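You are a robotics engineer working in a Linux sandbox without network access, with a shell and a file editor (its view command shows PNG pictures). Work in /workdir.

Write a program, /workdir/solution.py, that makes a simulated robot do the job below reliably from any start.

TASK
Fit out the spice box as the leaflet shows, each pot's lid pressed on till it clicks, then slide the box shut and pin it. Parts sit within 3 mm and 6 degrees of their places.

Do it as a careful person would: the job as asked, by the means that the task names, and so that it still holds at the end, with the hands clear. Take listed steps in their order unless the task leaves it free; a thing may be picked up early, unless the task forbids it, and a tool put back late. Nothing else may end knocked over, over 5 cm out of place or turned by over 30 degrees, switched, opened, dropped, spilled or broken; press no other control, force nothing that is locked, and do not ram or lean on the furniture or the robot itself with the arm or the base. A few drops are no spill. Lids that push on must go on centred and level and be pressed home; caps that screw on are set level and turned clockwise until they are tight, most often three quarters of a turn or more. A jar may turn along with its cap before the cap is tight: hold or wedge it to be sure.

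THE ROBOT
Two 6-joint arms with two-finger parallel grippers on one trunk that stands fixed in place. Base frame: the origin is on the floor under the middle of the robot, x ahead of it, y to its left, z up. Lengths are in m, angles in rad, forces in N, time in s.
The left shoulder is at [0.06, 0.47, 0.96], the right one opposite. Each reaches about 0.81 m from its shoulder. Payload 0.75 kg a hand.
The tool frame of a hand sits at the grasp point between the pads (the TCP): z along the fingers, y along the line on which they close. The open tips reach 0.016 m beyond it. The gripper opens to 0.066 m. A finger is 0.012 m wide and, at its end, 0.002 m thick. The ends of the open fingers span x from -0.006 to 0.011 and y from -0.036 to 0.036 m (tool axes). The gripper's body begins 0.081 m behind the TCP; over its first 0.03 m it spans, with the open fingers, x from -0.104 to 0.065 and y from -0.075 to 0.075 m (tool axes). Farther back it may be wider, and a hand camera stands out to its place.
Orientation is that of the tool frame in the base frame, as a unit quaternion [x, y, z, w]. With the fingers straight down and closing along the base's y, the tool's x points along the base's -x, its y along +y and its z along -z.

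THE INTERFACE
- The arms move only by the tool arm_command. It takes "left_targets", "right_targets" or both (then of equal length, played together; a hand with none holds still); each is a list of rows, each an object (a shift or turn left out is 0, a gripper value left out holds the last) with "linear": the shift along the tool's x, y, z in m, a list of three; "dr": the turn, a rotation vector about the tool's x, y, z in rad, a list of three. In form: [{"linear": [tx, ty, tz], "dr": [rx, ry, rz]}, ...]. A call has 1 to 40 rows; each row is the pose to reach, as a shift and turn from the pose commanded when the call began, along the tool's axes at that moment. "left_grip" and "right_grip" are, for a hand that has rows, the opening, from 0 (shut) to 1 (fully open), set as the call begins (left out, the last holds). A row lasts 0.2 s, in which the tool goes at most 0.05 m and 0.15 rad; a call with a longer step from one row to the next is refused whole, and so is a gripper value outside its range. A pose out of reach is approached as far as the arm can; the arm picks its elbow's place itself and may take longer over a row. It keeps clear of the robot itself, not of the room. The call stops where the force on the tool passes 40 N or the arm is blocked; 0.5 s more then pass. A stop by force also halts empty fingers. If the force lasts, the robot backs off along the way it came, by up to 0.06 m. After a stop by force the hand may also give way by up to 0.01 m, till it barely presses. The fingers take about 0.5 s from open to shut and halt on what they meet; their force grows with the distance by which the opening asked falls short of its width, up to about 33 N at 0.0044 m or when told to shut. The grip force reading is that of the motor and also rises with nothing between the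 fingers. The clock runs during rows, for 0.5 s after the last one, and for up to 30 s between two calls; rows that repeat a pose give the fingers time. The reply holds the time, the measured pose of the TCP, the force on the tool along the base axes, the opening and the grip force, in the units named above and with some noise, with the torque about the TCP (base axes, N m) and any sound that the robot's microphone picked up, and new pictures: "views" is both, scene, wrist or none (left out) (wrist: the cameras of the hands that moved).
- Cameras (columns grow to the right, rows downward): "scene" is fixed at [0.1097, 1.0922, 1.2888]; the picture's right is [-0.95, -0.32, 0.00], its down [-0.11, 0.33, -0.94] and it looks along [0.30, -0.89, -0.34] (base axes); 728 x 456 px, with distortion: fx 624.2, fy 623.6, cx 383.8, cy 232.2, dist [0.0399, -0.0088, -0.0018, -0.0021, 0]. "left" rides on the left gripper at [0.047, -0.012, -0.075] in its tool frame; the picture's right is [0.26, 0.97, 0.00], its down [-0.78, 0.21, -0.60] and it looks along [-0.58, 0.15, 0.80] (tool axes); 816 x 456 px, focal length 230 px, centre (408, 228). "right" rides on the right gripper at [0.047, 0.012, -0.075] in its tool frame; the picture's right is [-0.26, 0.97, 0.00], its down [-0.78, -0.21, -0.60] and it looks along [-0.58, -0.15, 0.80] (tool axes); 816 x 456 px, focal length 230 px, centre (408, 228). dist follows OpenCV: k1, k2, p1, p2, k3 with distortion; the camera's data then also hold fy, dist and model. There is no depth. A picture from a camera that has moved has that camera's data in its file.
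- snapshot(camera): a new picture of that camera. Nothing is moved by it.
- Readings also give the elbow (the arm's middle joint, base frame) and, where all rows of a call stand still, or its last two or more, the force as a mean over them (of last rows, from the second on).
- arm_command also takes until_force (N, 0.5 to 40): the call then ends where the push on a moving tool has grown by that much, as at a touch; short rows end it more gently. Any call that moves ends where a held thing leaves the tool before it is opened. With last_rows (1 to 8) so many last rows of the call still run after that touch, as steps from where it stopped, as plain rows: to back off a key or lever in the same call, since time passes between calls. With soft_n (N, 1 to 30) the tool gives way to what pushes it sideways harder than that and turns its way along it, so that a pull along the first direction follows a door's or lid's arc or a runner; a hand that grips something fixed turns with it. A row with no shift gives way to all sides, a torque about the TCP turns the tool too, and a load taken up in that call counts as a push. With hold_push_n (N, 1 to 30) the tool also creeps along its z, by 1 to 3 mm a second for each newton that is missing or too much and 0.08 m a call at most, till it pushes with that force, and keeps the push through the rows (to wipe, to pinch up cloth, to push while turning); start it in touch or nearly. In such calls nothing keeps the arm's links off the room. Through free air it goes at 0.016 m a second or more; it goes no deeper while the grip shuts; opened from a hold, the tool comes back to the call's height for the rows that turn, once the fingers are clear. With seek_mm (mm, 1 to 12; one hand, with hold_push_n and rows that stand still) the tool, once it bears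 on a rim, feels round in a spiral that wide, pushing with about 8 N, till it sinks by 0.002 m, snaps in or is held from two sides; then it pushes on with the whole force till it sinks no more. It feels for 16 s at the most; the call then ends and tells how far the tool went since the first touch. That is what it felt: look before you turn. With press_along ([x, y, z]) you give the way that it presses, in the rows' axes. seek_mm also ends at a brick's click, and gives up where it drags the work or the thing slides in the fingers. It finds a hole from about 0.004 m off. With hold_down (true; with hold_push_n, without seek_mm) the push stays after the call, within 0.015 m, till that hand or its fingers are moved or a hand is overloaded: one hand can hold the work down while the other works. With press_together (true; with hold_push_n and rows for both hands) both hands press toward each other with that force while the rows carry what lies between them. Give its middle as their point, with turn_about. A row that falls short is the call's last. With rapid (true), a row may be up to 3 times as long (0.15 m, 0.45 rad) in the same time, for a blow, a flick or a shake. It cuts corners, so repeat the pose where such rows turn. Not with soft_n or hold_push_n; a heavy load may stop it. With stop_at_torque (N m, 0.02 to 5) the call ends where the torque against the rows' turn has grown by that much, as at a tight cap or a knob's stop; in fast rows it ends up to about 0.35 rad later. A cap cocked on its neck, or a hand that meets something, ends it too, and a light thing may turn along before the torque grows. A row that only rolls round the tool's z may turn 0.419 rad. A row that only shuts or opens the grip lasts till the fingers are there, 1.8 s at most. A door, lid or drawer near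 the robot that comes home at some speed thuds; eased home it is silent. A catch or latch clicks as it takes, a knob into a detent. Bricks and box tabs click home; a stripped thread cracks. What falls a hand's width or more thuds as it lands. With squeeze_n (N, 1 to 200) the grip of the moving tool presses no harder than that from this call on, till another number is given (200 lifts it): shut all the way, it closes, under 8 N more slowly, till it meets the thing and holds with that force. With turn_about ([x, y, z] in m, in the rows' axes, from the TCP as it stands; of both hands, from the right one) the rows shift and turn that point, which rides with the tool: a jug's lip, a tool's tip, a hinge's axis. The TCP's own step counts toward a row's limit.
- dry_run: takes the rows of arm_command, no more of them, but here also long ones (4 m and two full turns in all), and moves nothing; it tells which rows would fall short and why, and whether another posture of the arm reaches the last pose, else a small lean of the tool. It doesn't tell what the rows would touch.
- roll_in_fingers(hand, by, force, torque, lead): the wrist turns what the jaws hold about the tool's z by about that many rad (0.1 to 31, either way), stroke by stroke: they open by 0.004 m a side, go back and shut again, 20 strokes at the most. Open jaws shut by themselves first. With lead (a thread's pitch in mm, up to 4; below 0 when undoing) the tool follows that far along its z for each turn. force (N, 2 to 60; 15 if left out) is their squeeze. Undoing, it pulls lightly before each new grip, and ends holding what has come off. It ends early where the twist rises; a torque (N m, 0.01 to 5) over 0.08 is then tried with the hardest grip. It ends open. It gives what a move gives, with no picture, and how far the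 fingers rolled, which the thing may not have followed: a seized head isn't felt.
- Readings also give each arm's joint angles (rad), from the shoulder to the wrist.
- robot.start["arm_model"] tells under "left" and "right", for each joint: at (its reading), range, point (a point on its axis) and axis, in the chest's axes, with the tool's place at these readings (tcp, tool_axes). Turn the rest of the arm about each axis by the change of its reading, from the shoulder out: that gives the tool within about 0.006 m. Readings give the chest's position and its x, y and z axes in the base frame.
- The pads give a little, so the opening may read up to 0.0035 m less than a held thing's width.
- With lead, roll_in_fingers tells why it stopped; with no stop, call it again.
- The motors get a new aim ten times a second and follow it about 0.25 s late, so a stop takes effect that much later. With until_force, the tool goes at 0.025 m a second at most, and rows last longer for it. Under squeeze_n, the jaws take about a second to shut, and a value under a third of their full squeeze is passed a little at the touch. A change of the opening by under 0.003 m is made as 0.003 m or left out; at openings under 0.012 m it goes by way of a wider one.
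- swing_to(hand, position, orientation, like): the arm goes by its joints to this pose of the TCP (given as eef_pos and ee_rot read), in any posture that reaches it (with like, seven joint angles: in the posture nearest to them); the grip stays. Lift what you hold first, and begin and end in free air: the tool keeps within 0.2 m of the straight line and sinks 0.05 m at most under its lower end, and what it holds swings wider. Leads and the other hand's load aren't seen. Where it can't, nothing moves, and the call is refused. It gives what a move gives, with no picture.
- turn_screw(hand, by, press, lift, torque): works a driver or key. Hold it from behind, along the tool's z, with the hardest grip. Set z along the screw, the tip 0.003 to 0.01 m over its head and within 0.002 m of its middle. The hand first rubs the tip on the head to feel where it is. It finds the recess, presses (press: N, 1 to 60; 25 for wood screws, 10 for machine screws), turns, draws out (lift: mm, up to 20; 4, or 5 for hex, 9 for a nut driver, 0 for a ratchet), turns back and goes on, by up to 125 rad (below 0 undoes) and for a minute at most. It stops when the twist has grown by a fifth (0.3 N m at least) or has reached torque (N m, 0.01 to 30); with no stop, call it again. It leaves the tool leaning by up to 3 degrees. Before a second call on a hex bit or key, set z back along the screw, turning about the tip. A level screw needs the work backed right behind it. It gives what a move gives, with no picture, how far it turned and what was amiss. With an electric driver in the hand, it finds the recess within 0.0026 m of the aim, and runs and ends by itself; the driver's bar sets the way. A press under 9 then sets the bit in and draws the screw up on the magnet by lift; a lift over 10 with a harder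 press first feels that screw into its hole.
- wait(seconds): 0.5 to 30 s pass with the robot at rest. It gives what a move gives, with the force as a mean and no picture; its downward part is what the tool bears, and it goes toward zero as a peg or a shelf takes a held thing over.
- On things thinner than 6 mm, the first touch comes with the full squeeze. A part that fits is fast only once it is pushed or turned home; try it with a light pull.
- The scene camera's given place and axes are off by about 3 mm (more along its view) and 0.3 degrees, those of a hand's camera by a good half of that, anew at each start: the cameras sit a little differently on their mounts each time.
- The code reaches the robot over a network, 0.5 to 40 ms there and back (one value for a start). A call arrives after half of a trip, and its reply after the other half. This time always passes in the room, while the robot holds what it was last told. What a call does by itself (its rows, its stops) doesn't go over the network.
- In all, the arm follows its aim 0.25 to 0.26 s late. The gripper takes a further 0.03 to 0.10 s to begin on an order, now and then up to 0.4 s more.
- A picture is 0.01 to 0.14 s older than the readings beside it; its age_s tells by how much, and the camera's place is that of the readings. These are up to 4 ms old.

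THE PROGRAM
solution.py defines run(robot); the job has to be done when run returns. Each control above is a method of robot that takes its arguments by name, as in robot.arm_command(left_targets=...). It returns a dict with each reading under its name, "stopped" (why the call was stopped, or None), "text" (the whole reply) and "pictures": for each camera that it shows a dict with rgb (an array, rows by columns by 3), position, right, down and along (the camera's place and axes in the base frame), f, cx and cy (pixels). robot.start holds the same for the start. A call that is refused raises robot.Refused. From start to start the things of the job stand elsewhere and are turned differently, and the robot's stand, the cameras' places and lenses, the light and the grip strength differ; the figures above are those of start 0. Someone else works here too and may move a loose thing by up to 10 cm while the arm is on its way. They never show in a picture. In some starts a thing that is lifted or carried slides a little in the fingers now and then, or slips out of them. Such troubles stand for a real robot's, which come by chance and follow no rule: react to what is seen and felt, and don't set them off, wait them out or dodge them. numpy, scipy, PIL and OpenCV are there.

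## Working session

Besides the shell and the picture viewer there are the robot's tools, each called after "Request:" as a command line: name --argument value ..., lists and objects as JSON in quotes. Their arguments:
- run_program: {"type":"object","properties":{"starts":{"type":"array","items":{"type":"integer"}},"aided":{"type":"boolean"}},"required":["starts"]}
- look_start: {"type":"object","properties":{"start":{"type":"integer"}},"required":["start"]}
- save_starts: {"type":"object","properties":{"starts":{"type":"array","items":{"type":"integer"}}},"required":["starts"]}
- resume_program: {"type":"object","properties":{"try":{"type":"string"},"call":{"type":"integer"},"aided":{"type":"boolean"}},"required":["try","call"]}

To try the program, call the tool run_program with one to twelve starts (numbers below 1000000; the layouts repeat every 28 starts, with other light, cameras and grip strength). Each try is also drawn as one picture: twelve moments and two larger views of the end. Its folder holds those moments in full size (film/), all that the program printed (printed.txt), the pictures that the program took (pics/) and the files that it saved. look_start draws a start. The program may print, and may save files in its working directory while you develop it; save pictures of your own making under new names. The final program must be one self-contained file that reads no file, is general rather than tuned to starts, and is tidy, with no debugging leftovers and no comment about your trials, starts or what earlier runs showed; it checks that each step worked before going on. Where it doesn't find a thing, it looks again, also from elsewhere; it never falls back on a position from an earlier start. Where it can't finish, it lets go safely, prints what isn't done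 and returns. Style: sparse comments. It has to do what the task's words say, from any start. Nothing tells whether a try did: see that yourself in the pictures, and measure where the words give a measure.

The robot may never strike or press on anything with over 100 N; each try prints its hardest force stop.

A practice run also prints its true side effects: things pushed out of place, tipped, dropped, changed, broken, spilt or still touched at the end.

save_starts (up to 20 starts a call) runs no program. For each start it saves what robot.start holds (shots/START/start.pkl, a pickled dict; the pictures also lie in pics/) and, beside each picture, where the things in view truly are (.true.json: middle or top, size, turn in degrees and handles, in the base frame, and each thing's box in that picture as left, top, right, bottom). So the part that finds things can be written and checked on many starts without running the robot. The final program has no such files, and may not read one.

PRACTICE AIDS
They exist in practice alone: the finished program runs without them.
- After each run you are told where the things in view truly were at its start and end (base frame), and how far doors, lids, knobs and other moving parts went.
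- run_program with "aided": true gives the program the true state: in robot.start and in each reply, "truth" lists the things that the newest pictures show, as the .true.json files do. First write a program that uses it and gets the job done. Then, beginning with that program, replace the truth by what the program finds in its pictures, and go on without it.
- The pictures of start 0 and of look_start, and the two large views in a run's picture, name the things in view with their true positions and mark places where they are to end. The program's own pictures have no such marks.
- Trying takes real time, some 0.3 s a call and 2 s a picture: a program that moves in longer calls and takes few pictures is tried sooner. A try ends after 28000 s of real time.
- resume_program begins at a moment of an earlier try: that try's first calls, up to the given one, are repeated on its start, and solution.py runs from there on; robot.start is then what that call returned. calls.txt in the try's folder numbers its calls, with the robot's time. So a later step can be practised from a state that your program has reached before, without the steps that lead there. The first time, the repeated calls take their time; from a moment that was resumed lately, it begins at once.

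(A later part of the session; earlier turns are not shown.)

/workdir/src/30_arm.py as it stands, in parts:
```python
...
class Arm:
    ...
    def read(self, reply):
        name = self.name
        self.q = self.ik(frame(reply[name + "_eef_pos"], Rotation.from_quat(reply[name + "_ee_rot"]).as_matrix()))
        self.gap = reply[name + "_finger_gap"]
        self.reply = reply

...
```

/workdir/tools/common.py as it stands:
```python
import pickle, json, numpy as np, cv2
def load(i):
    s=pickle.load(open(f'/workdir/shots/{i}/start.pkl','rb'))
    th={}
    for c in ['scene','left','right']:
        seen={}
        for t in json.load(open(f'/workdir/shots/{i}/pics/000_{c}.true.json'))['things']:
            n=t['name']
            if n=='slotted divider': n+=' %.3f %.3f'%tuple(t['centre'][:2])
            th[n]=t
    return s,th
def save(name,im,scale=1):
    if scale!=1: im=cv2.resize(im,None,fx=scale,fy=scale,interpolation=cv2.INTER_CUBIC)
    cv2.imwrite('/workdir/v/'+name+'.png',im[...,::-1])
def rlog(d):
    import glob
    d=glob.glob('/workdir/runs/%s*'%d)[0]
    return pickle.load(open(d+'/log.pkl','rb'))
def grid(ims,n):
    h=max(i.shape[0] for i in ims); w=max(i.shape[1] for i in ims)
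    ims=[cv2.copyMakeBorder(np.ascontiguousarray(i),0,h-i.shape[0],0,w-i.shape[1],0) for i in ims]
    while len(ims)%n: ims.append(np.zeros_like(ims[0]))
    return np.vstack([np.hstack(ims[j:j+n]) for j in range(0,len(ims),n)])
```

```bash
cd /workdir && for s in 14 19 20; do cat runs/007_start$s/trim.txt; done; cat > t.py <<'E'
exec(open('tools/fit0.py').read())
import glob
for d in sorted(glob.glob('runs/007*'))[:2]:
    D=pickle.load(open(d+'/D.pkl','rb'))
    print(d)
    for h,q0,aims,q1 in D[4:44]:
        print(h[0],len(aims),'dcmd',np.round((aims[-1]-aims[0])*1000).astype(int) if len(aims)>2 else np.round((aims[-1]-aims[0])/.3*1000,1),'dq',np.round((q1-q0)*1000,1),'q-cmd',np.round((q1-aims[-1])*1000,1))
    break
E
python3 t.py
```

```text
r 3 [ 1.  -0.2  0.5]>[0.3 0.  0.6] dn [0.6 2.2 2.5] 8
r 6 [ 0.9 -0.4  1. ]>[ 0.3 -0.4  0.4] dn [2.4 0.5 0.9] 3
r 8! [2.6 0.5 0.7]>[-0.5 -1.2  1.5] dn [1.7 0.  2.1] 2
r 4 [1.1 0.4 1.2]>[ 0.3 -0.1  0.8] dn [2.5 0.1 1.8] 3
l 2 [1.1 0.6 0.1]>[0.1 0.4 1. ] dn [ 1.3 -0.1  2.5] 4
l 1 [ 1.2 -1.1  1.3]>[-0.3  0.1 -1.3] dn [2.8 0.2 2. ] 8
l 4 [ 1.6 -1.4  0.8]>[0.1 0.3 0.8] dn [ 1.7 -0.8  2.6] 8
l 3 [ 1.2 -0.1  1. ]>[0.  0.3 0.6] dn [2.7 0.8 3. ] 3
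r 5 [ 1.1 -0.8  0.9]>[-0.1  0.1 -1. ] dn [1.9 1.1 1.7] 7
r 4 [ 2.8 -0.   1.6]>[0.3 0.5 0.2] dn [1.4 0.5 1.8] 5
r 4 [-0.5 -0.3  0.5]>[-0.  -0.1  0.6] dn [1.3 0.4 1.9] 5
r 2 [0.6 0.3 1. ]>[ 0.  -0.2  0.3] dn [1.5 1.1 2.5] 8
l 0 [ 0.3  0.3 -0.1]>[ 0.3  0.3 -0.1] dn [ 2.5 -0.5  2.1] 8
l 5 [2.8 0.3 1.7]>[0.4 0.2 0.5] dn [2.4 0.5 1.4] 6
l 3 [ 0.9 -0.3  0.5]>[ 0.5 -0.2  0.8] dn [ 0.9 -0.8  2.1] 8
l 2 [1.3 0.2 0.2]>[ 0.   0.5 -0.2] dn [ 1.6 -1.6  1.2] 8
r 0 [-0.4 -0.4  0.8]>[-0.4 -0.4  0.8] dn [2.5 1.  2.6] 5
r 5 [-0.6 -0.9  0.8]>[-0.1 -0.3  0.7] dn [2.1 0.7 2.9] 1
r 0 [ 0.1 -0.3  1. ]>[ 0.1 -0.3  1. ] dn [1.8 1.1 2.7] 7
r 1 [-1.1 -0.5  0.5]>[ 0.4 -0.4  0.8] dn [2.1 0.4 2.7] 3
l 3 [-0.3  0.7 -0. ]>[-0.1  0.5  0.7] dn [ 2.3 -0.5  2. ] 8
l 0 [-0.2  0.1  0.9]>[-0.2  0.1  0.9] dn [ 2.  -0.3  2.1] 2
l 8! [ 0.7 -0.3  0.9]>[-1.3 -0.8  0.2] dn [ 1.9 -0.2  1.6] 8
l 8 [ 0.9 -0.4  0.7]>[ 0. -0.  0.] dn [ 2.6 -0.1  1.6] 3
runs/007_start14
r 9 dcmd [  61 -266  212   74  334   36] dq [  53.4 -289.2  226.5   71.3  344.5   36.1] q-cmd [-3.6 16.5  2.8 -4.7 -3.3  3.3]
r 13 dcmd [ 209  710 -671    2  -37 -536] dq [ 213.7  728.2 -674.8    8.3  -44.3 -543.7] q-cmd [-6.7  7.8 20.3  3.6 -0.5  6.8]
r 2 dcmd [ 1.2  0.   0.  -6.6 -6.2  0. ] dq [ 3.1  0.8 -1.4 -9.2 -6.4 -0.9] q-cmd [-4.9  8.6 18.9  1.  -0.7  5.9]
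r 2 dcmd [-11.4   0.    0.    6.1   5.   13. ] dq [-1.   2.7 -3.5  5.1  8.3  2.2] q-cmd [ 5.5 11.3 15.4  0.   2.5 -4.9]
r 2 dcmd [ -0.9   0.    0.   -5.1   0.  -11.9] dq [-1.6  0.4 -1.8  0.2  3.4 -4.3] q-cmd [ 4.8 11.7 13.6  5.3  5.9  2.8]
r 6 dcmd [  1  26  38  -3 -66  13] dq [ -0.6  29.1  41.   -7.8 -65.2   4.3] q-cmd [ 3.4 12.9 -4.1 -2.1  8.  -5.9]
r 2 dcmd [  9.4 -25.    0.    5.6  -5.9 -12.9] dq [ 0.9  1.1  3.   4.  -6.5  1.5] q-cmd [-5.2 39.  -1.1 -3.7  7.4  8.5]
r 2 dcmd [  0.   -6.2 -20.2   1.1   0.   -2.6] dq [ 0.5 -7.2 -7.2  2.  -3.9 -9. ] q-cmd [-4.6 38.  11.9 -2.7  3.5  2.1]
r 2 dcmd [ 0.   0.  18.6 -6.2  9.7 14.5] dq [ 1.1 -3.8  7.9 -1.2  4.1 12.2] q-cmd [-3.5 34.3  1.2  2.3 -2.1 -0.2]
r 2 dcmd [ -9.4  29.3 -18.7   0.    0.  -11.9] dq [ -0.3   4.2  -3.4   0.5   3.2 -11.3] q-cmd [ 5.5  9.2 16.5  2.8  1.1  0.5]
r 2 dcmd [-0.8  0.   0.   0.  -2.8 11.9] dq [-0.5  1.8 -4.7  1.9  0.7  6. ] q-cmd [ 5.8 11.  11.8  4.7  4.6 -5.4]
r 2 dcmd [ 0.   0.   0.  -2.1  9.4  0. ] dq [-0.7  2.6 -4.8 -3.2 10.5  2.2] q-cmd [ 5.1 13.6  7.   3.6  5.8 -3.2]
r 2 dcmd [  0.    0.    0.    7.3  -1.9 -11.9] dq [-0.3  0.2 -0.3 -0.   0.1 -0.3] q-cmd [ 4.8 13.7  6.8 -3.7  7.7  8.4]
r 2 dcmd [ 0.   0.   0.   1.1 -1.7 -2.4] dq [ 0.1  0.5 -0.9  0.   0.4  0.1] q-cmd [ 4.9 14.2  5.8 -4.8  9.8 10.9]
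r 7 dcmd [-118 -182  331    1 -154  295] dq [-122.5 -193.6  352.3    0.3 -160.6  317.5] q-cmd [ 7.2 35.6 -6.  -3.8  6.9 -2.9]
r 2 dcmd [ -1.7   0.    0.    0.7  -3.4 -12.9] dq [-0.3 -0.8  0.6 -0.   0.2 -2.3] q-cmd [ 8.5 34.8 -5.3 -4.5 10.5  7.7]
r 2 dcmd [-1.4  0.   0.   0.7 -4.2 -1.8] dq [ -4.2  -3.3   5.3   4.3 -13.  -10.2] q-cmd [ 5.6 31.6 -0.1 -1.   1.7 -0.7]
r 2 dcmd [13.2  0.   0.  -7.   5.1 13.6] dq [ 1.5 -3.2  3.5 -6.2  2.8  8.3] q-cmd [-6.1 28.4  3.5 -0.1 -0.6 -6. ]
r 2 dcmd [ 1.4  0.   0.   5.1 -7.7  0. ] dq [ 2.7  0.8 -0.5 -0.  -0.2  2.7] q-cmd [-4.8 29.2  2.9 -5.2  6.9 -3.4]
r 2 dcmd [-10.7   0.    0.    2.7  -4.7 -11.9] dq [  0.7  -0.9   1.2   2.  -10.9  -0.2] q-cmd [ 6.6 28.3  4.1 -5.9  0.6  8.3]
r 2 dcmd [-2.   0.   0.   0.   7.  -2.4] dq [-1.4  0.6 -0.8  1.5  6.  -4. ] q-cmd [ 7.3 28.9  3.3 -4.4 -0.4  6.6]
r 6 dcmd [ -1  41  23  -1 -50   2] dq [  0.1  38.7  29.8  -0.8 -62.2  -1.5] q-cmd [ 6.2  0.1  8.5 -3.  -5.6  3.5]
r 2 dcmd [ -0.7   0.    0.    0.  -18.9  12.6] dq [ -2.5   5.8   1.5   0.8 -13.5   1.1] q-cmd [ 4.5  5.9 10.  -2.2 -0.3 -8.1]
r 2 dcmd [ 10.9   0.  -20.2  -5.6  22.6   2.1] dq [ -1.4   2.  -10.9   2.9  20.7   3. ] q-cmd [-7.8  7.8 19.2  6.3 -2.1 -7.2]
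r 2 dcmd [  3.1 -25.   -3.3  -3.8   0.  -14. ] dq [  5.3  -1.3  -5.  -10.6   2.2   0.8] q-cmd [-5.7 31.5 17.6 -0.5  0.1  7.7]
r 10 dcmd [ 342 -256  219    9   41  713] dq [ 352.4 -268.7  232.9    9.8   43.1  732.7] q-cmd [-3.5 29.3 -0.8 -0.1  3.7 -6. ]
r 2 dcmd [-10.2   0.    0.   -5.5 -11.2 -13. ] dq [-2.2 -2.1  1.2  2.  -9.  -3.2] q-cmd [ 4.4 27.2  0.4  7.4  6.   3.8]
r 2 dcmd [ 0.   0.   0.  -4.9 -3.5 11.9] dq [  0.2  -0.1   0.9 -11.3  -2.5   5.6] q-cmd [ 4.6 27.1  1.3  1.   7.  -2.5]
r 2 dcmd [  0.    0.    0.    9.9  -2.5 -11.8] dq [-0.1 -5.2  1.9  6.9 -7.8 -3.5] q-cmd [ 4.5 21.9  3.2 -2.   1.7  5.9]
r 2 dcmd [0.  0.  0.  0.  7.4 0. ] dq [ 0.2 -0.1  0.1  1.4  7.1 -2.4] q-cmd [ 4.7 21.8  3.2 -0.6  1.4  3.5]
r 2 dcmd [ 0.   0.   0.  -5.1 -3.5 11.9] dq [-2.  -0.5 -0.4 -0.   0.9  2. ] q-cmd [ 2.7 21.3  2.9  4.5  5.8 -6.4]
r 2 dcmd [  9.4  25.1 -20.3  -1.9  13.    0. ] dq [ 1.4  8.3 -2.7 -5.1  1.3  5.8] q-cmd [-5.3  4.6 20.5  1.2 -5.9 -0.6]
r 2 dcmd [  0.    0.    0.    7.  -10.7 -11.9] dq [-0.6  1.6 -1.6  1.7 -1.3 -1.4] q-cmd [-5.9  6.1 18.9 -4.1  3.4  9.9]
r 2 dcmd [ 1.2  0.   0.   1.5  0.  -4. ] dq [ 3.2  1.9 -2.1  0.1 -2.6 -4.9] q-cmd [-3.9  8.  16.8 -5.5  0.8  9. ]
r 6 dcmd [ -2  41  50   1 -61   1] dq [  0.1  42.9  33.2   2.9 -64.7  -3.4] q-cmd [-1.8  7.  -2.8 -1.6  3.3  2.8]
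r 2 dcmd [ -8.6 -25.  -20.3  -5.5  -1.3  12.9] dq [ 0.9 -4.8 -4.  -4.7 -1.3  3.5] q-cmd [ 7.7 27.2 13.5 -0.7  3.3 -6.7]
r 2 dcmd [-3.   0.   0.   5.1  9.5  0.7] dq [-3.6  0.8 -2.5  4.9  6.   7.8] q-cmd [ 7.2 28.  11.  -1.  -0.1  0.3]
r 11 dcmd [-484  -26   11   -2   21 -738] dq [-497.9  -57.5   42.3    3.6   17.2 -760. ] q-cmd [ 2.8  3.  21.3  4.3 -2.9  1.7]
r 2 dcmd [ 10.1   0.    0.   -5.1 -10.4  12.8] dq [ 0.9  2.8 -5.1 -5.6 -3.2  3.8] q-cmd [-6.4  5.8 16.2  3.9  4.4 -7.3]
r 2 dcmd [ 1.8  0.   0.   0.  11.2  1.5] dq [ 2.1  0.3 -0.5 -4.3  2.7  6.4] q-cmd [-6.   6.1 15.7 -0.5 -4.1 -2.3]
```

```bash
cd /workdir && cat > t.py <<'E'
exec(open('tools/fit0.py').read())
st,L=rlog('007_start19')
ims=[list(r['pictures'].values())[0]['rgb'] for tag,r,c in L if tag=='survey']
save('a',grid(ims,2))
E
python3 t.py
```

```text
(no output)
```

View /workdir/v/a.png

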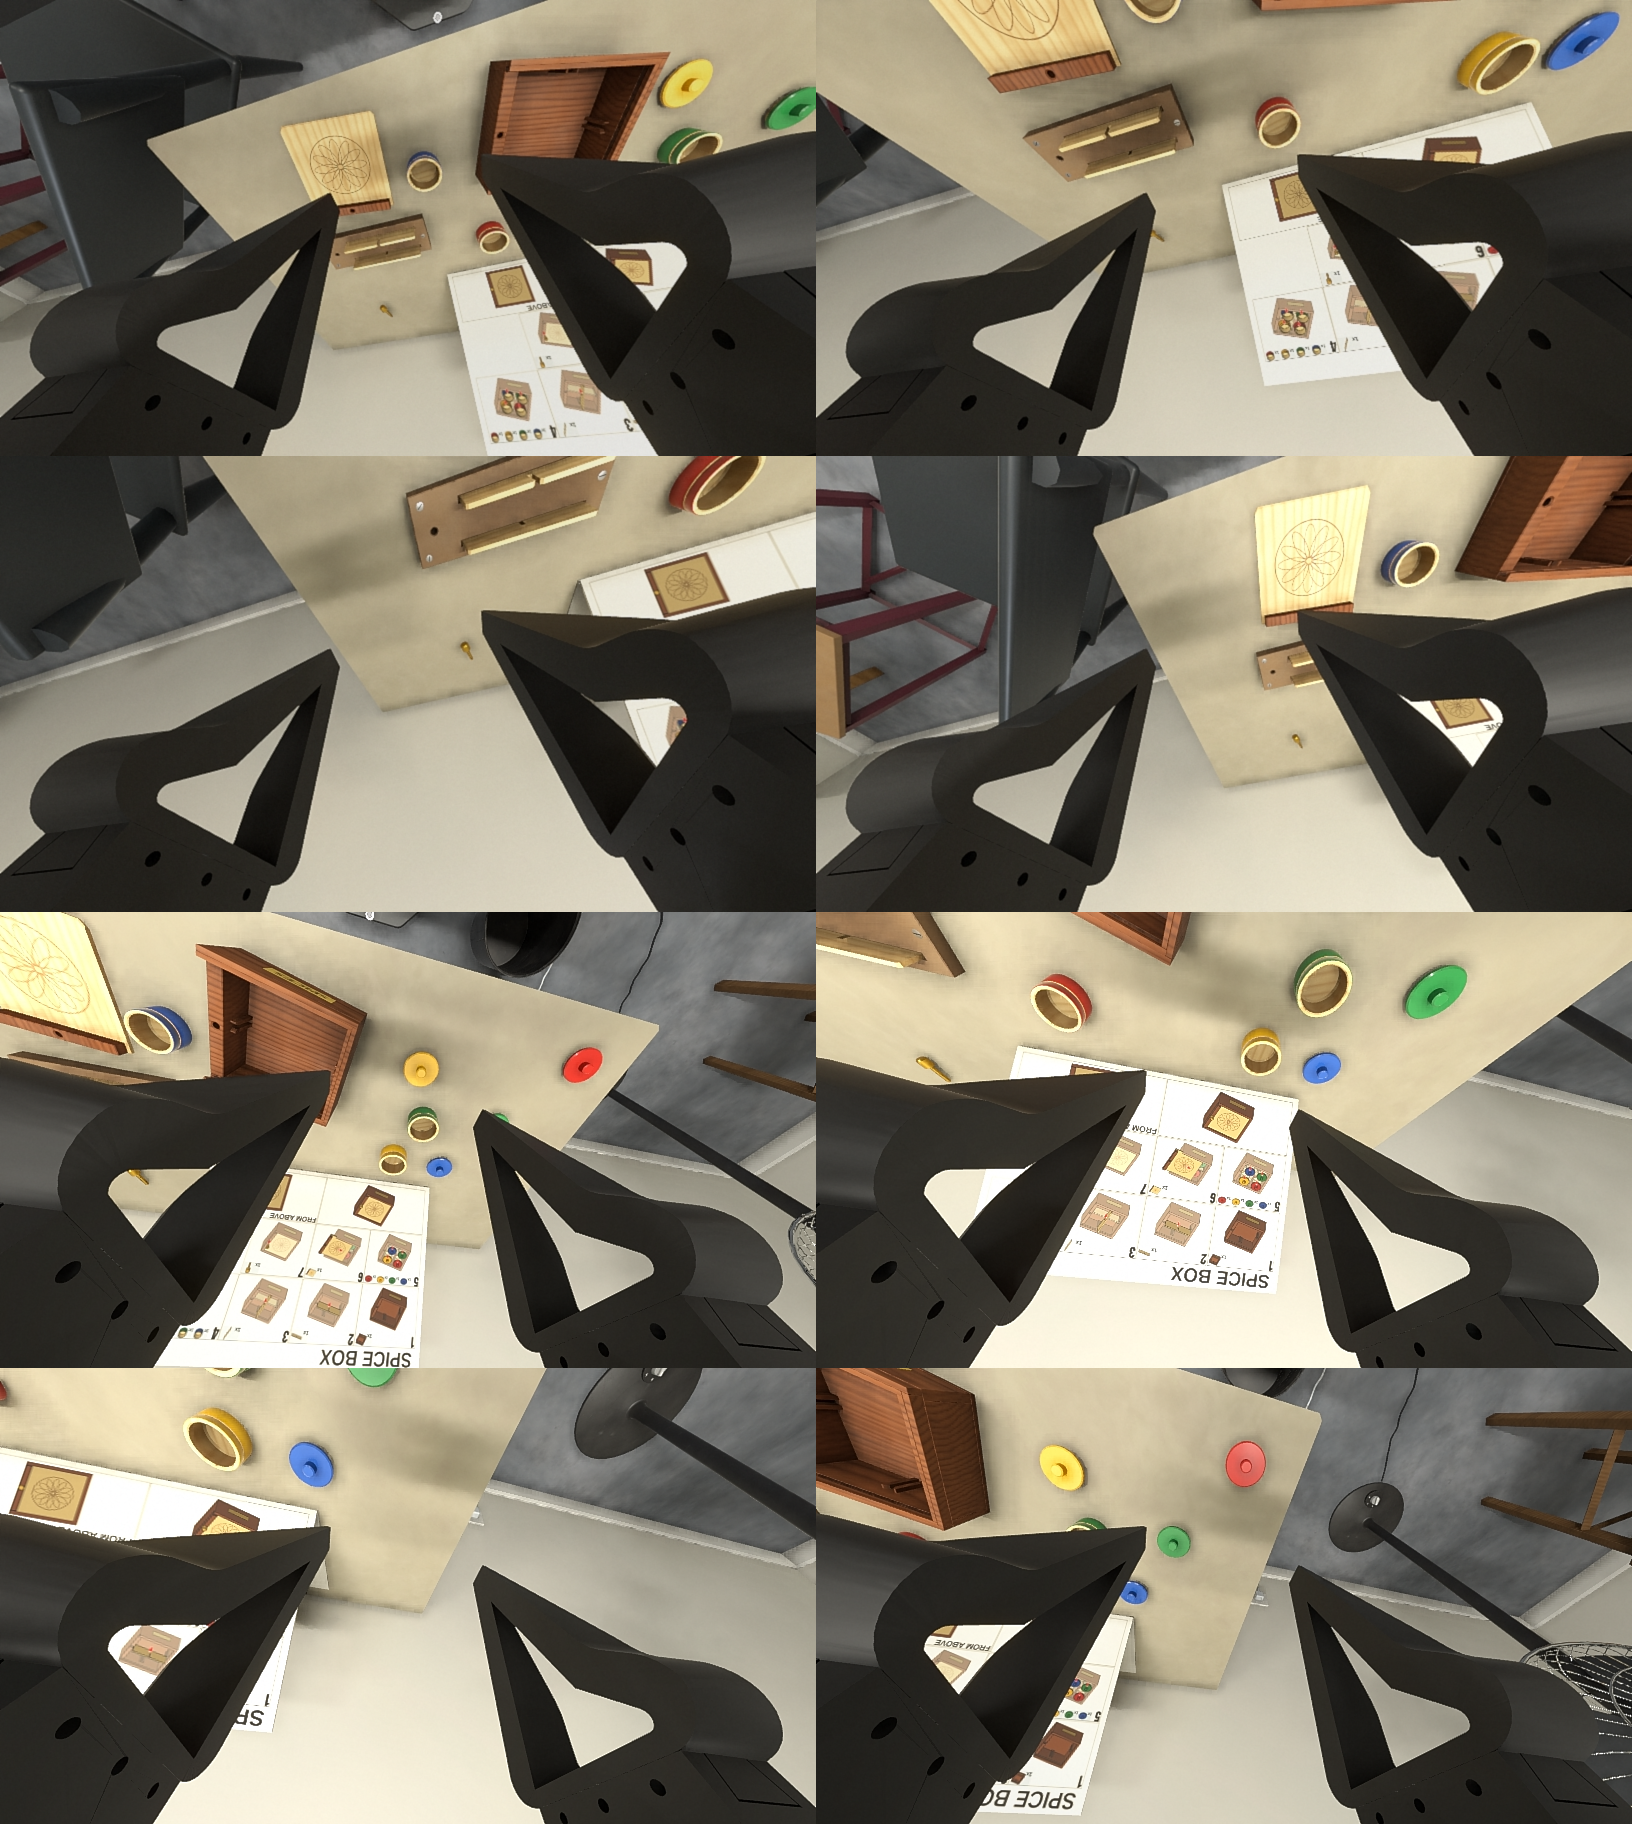

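```bash
cd /workdir && cat > t.py <<'E'
exec(open('tools/fit0.py').read())
ims=[]
for s in (3,14,19,20):
    st,L=rlog('007_start%d'%s)
    for tag,r,c in L:
        if tag and tag!='survey':
            p=r['pictures']['left']; ims.append(cv2.resize(p['rgb'][40:300,270:560],None,fx=1.4,fy=1.4,interpolation=cv2.INTER_CUBIC)); print(s,tag)
save('a',grid(ims[:16],4))
print([t for t in st['truth'] if 'red' in t['name'] or 'pin' in t['name']])
E
python3 t.py
```

```text
3 yellow spice pot
3 yellow spice pot
3 blue pot lid
3 blue pot lid
14 red pot lid
14 red pot lid
14 yellow spice pot
14 yellow spice pot
14 blue pot lid
14 blue pot lid
19 green spice pot
19 green spice pot
19 red pot lid
19 red pot lid
20 green spice pot
20 green spice pot
20 blue pot lid
20 blue pot lid
[{'name': 'red spice pot', 'centre': [0.345, 0.331, 0.756], 'size': [0.05, 0.05, 0.032], 'yaw': 72.0, 'tilt': 0, 'foot_top_z': [0.74, 0.772]}, {'name': 'locking pin', 'centre': [0.517, -0.462, 0.747], 'size': [0.014, 0.014, 0.045], 'yaw': 79.0, 'tilt': 90, 'foot_top_z': [0.74, 0.754]}, {'name': 'red pot lid', 'centre': [0.551, 0.118, 0.751], 'size': [0.05, 0.05, 0.022], 'yaw': -125.0, 'tilt': 0, 'foot_top_z': [0.74, 0.762]}]
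```

View /workdir/v/a.png

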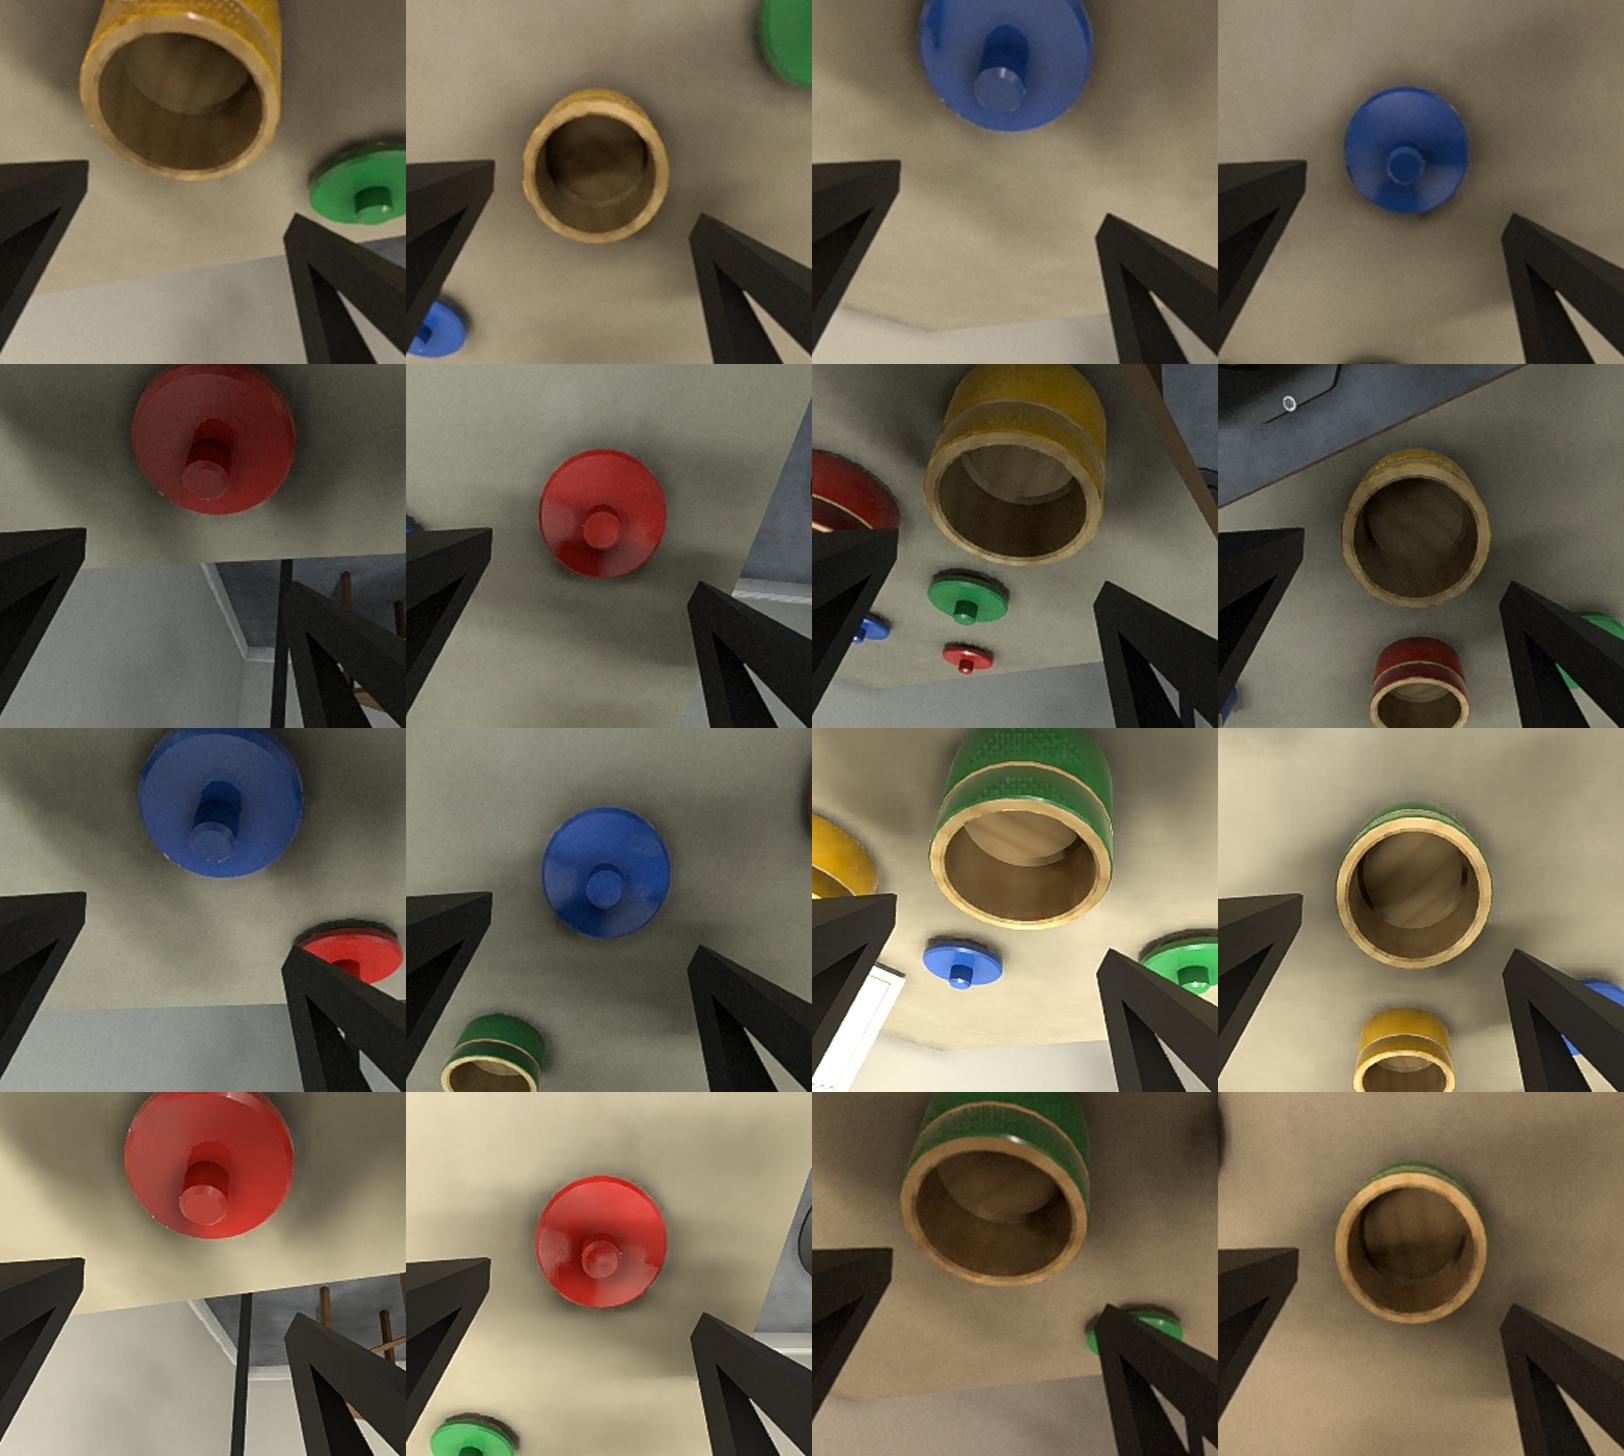

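```bash
cd /workdir && cat tools/fingers.py; python3 -c "
import pickle,numpy as np
np.set_printoptions(suppress=True,precision=4,linewidth=150)
E,m=pickle.load(open('v/fingers.pkl','rb')); print(E); print(len(m), list(m)[:5])"; cat runs/007_start3/printed.txt | head -20; ls runs/007_start3
```

```text
exec(open('/workdir/tools/fit0.py').read())
from scipy.optimize import least_squares
# initial lines from pixel picks on the right camera: (finger side, gap, pixel a, pixel b)
def pix(u): return (np.array(u,float)+.5)/1.9-.5+[0,130]
picks={'far':[(-1,.0661,(648,155),(580,510)),(1,.0661,(924,88),(1128,468)),(-1,.0461,(687,146),(637,510)),(1,.0461,(879,101),(1068,495))],
'ridge':[(-1,.0661,(632,122),(325,282)),(1,.0661,(922,48),(1305,69)),(-1,.0461,(671,112),(400,263)),(1,.0461,(875,60),(1185,93))],
'base':[(-1,.0661,(529,540),(315,424)),(1,.0661,(1174,481),(1328,274)),(-1,.0461,(595,533),(405,411)),(1,.0461,(1076,488),(1156,303))],
'kink':[(-1,.0661,(455,345),(330,378)),(1,.0661,(1148,223),(1285,221)),(-1,.0461,(525,334),(415,366)),(1,.0461,(1038,247),(1122,248))]}
M0=inv(MOUNT['right']@nudge(np.array([-.6,.1,.1,-.7,-2.7,-.5])*MM))
def side(P,s,g): Q=P.copy(); Q[:,1]=s*(Q[:,1]+g/2); return Q
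LN={}
for k,o in picks.items():
    f=lambda x:np.concatenate([(proj(apply(M0,side(x.reshape(2,3),s,g)))-[pix(a),pix(b)]).ravel() for s,g,a,b in o])
    LN[k]=least_squares(f,np.tile([0,0,-.01],2),loss='soft_l1').x.reshape(2,3)
LN['tip']=np.array([[-.9,.2,15],[8,.5,16]])*MM
LN['wnear']=np.array([[2.5,2,-3.6],[10.2,6.5,-44.1]])*MM
LN['wfar']=np.array([[2.5,2,-3.6],[-16.6,7,-56.9]])*MM
names=list(LN); E=np.array([LN[k] for k in names]); print(np.round(E*1000,1).reshape(-1,6))
data={}
for run in ('005','006_start0','006_start4','006_start8','006_start9'):
    st,L=rlog(run); sid={'005':13}.get(run) or int(run[-1])
    for t,r,c in L:
        if t=='fing':
            for h,p in r['pictures'].items():
                if r[h+'_finger_gap']>.02: data.setdefault((sid,h),[]).append((p['rgb'],r[h+'_finger_gap']))
for i in range(28):
    s,_=load(i)
    for h in('left','right'): data.setdefault((i,h),[]).append((s['pictures'][h]['rgb'],s[h+'_finger_gap']))
keys=list(data); mount={k:MOUNT[k[1]].copy() for k in keys}; nomask=np.zeros((456,816),bool)
def lines(E,g): return [tuple(side(np.array([e[0]*.93+e[1]*.07,e[0]*.07+e[1]*.93]),s,g)) for s in(-1,1) for e in E]
for k in keys:
    rgb,g=data[k][0]
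    X,q=fit(rgb,inv(mount[k]),lines(E,g),[],sig=(.001,.001,.001,.002,.002,.002),Ls=(14,6),mask=nomask); mount[k]=inv(X)
ns=sample(lines(E,.06),.002)[3]
imgs={k:[np.sqrt(r.astype('f')*255) for r,g in data[k]] for k in keys}
m=E.size
for it in range(12):
    H=np.zeros((m+6*len(keys),)*2); b=np.zeros(len(H)); H[:m,:m]+=np.eye(m)/.002**2; rs=[]
    for j,k in enumerate(keys):
        sl=slice(m+6*j,m+6*j+6); X=inv(mount[k]); W=np.diag(1/np.array([.001]*3+[.002]*3)**2)
        e0=twist(inv(MOUNT[k[1]])@mount[k]); H[sl,sl]+=W; b[sl]-=W@e0
        for img,(rgb,g) in zip(imgs[k],data[k]):
            P,T,I,_=sample(lines(E,g),ns=ns); ok,u,n=visible(X,P,T,[],nomask); u,n=u[ok],n[ok]
            off,gg=peaks(img,u,n,4,half=2); w=gg/(gg+10)*(gg/np.maximum(gg.max(1,keepdims=True),1e-6))**.5
            e=w*np.exp(-.5*(off/(2 if it<5 else .8))**2); kk=e.argmax(1); r=np.arange(len(kk)); ww=e[r,kk]; o=off[r,kk]
            J=np.zeros((len(o),len(H)))
            for a in range(6): J[:,m+6*j+a]=((proj(apply(inv(mount[k]@nudge(np.eye(6)[a]*1e-5)),P[ok]))-u)*n).sum(1)/1e-5
            for a in range(m):
                d=E.copy(); d.flat[a]+=1e-5; J[:,a]=((proj(apply(X,sample(lines(d,g),ns=ns)[0][ok]))-u)*n).sum(1)/1e-5
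            H+=J.T@(ww[:,None]*J); b+=J.T@(ww*o); rs.append(np.sqrt((ww*o*o).sum()/ww.sum()))
    d=np.linalg.solve(H,b); E=E+d[:m].reshape(E.shape)
    for j,k in enumerate(keys): mount[k]=mount[k]@nudge(d[m+6*j:m+6*j+6])
    print(it,np.mean(rs),np.max(rs))
for k,e in zip(names,E): print(k,np.round(e*1000,2).ravel())
for h in('left','right'):
    A=np.array([twist(mount[k]) for k in keys if k[1]==h]); print(h,np.round(A.mean(0),5),np.round(A.std(0),5))
pickle.dump((E,mount),open('/workdir/v/fingers.pkl','wb'))
save('a',grid([overlay(data[k][i][0],inv(mount[k]),lines(E,data[k][i][1]),[],1,.6)[130:] for k,i in(((9,'right'),0),((9,'left'),2))],2))
[[[-0.0021  0.0001  0.015 ]
  [-0.0265  0.0068 -0.0533]]

 [[ 0.0077  0.0022  0.0163]
  [ 0.0186  0.0249 -0.0371]]

 [[-0.0164  0.0071 -0.0557]
  [ 0.017   0.0076 -0.0558]]

 [[ 0.0106  0.0058 -0.044 ]
  [ 0.0195  0.0073 -0.0535]]

 [[-0.001  -0.      0.0156]
  [ 0.008   0.0002  0.016 ]]

 [[ 0.002   0.002  -0.0037]
  [ 0.0102  0.0061 -0.0441]]

 [[ 0.001   0.0022 -0.003 ]
  [-0.018   0.0073 -0.0563]]]
56 [(13, 'left'), (13, 'right'), (0, 'left'), (0, 'right'), (4, 'left')]
D.pkl
calls.txt
film
film.png
log.pkl
pics
printed.txt
solution.py
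trim.txt
```

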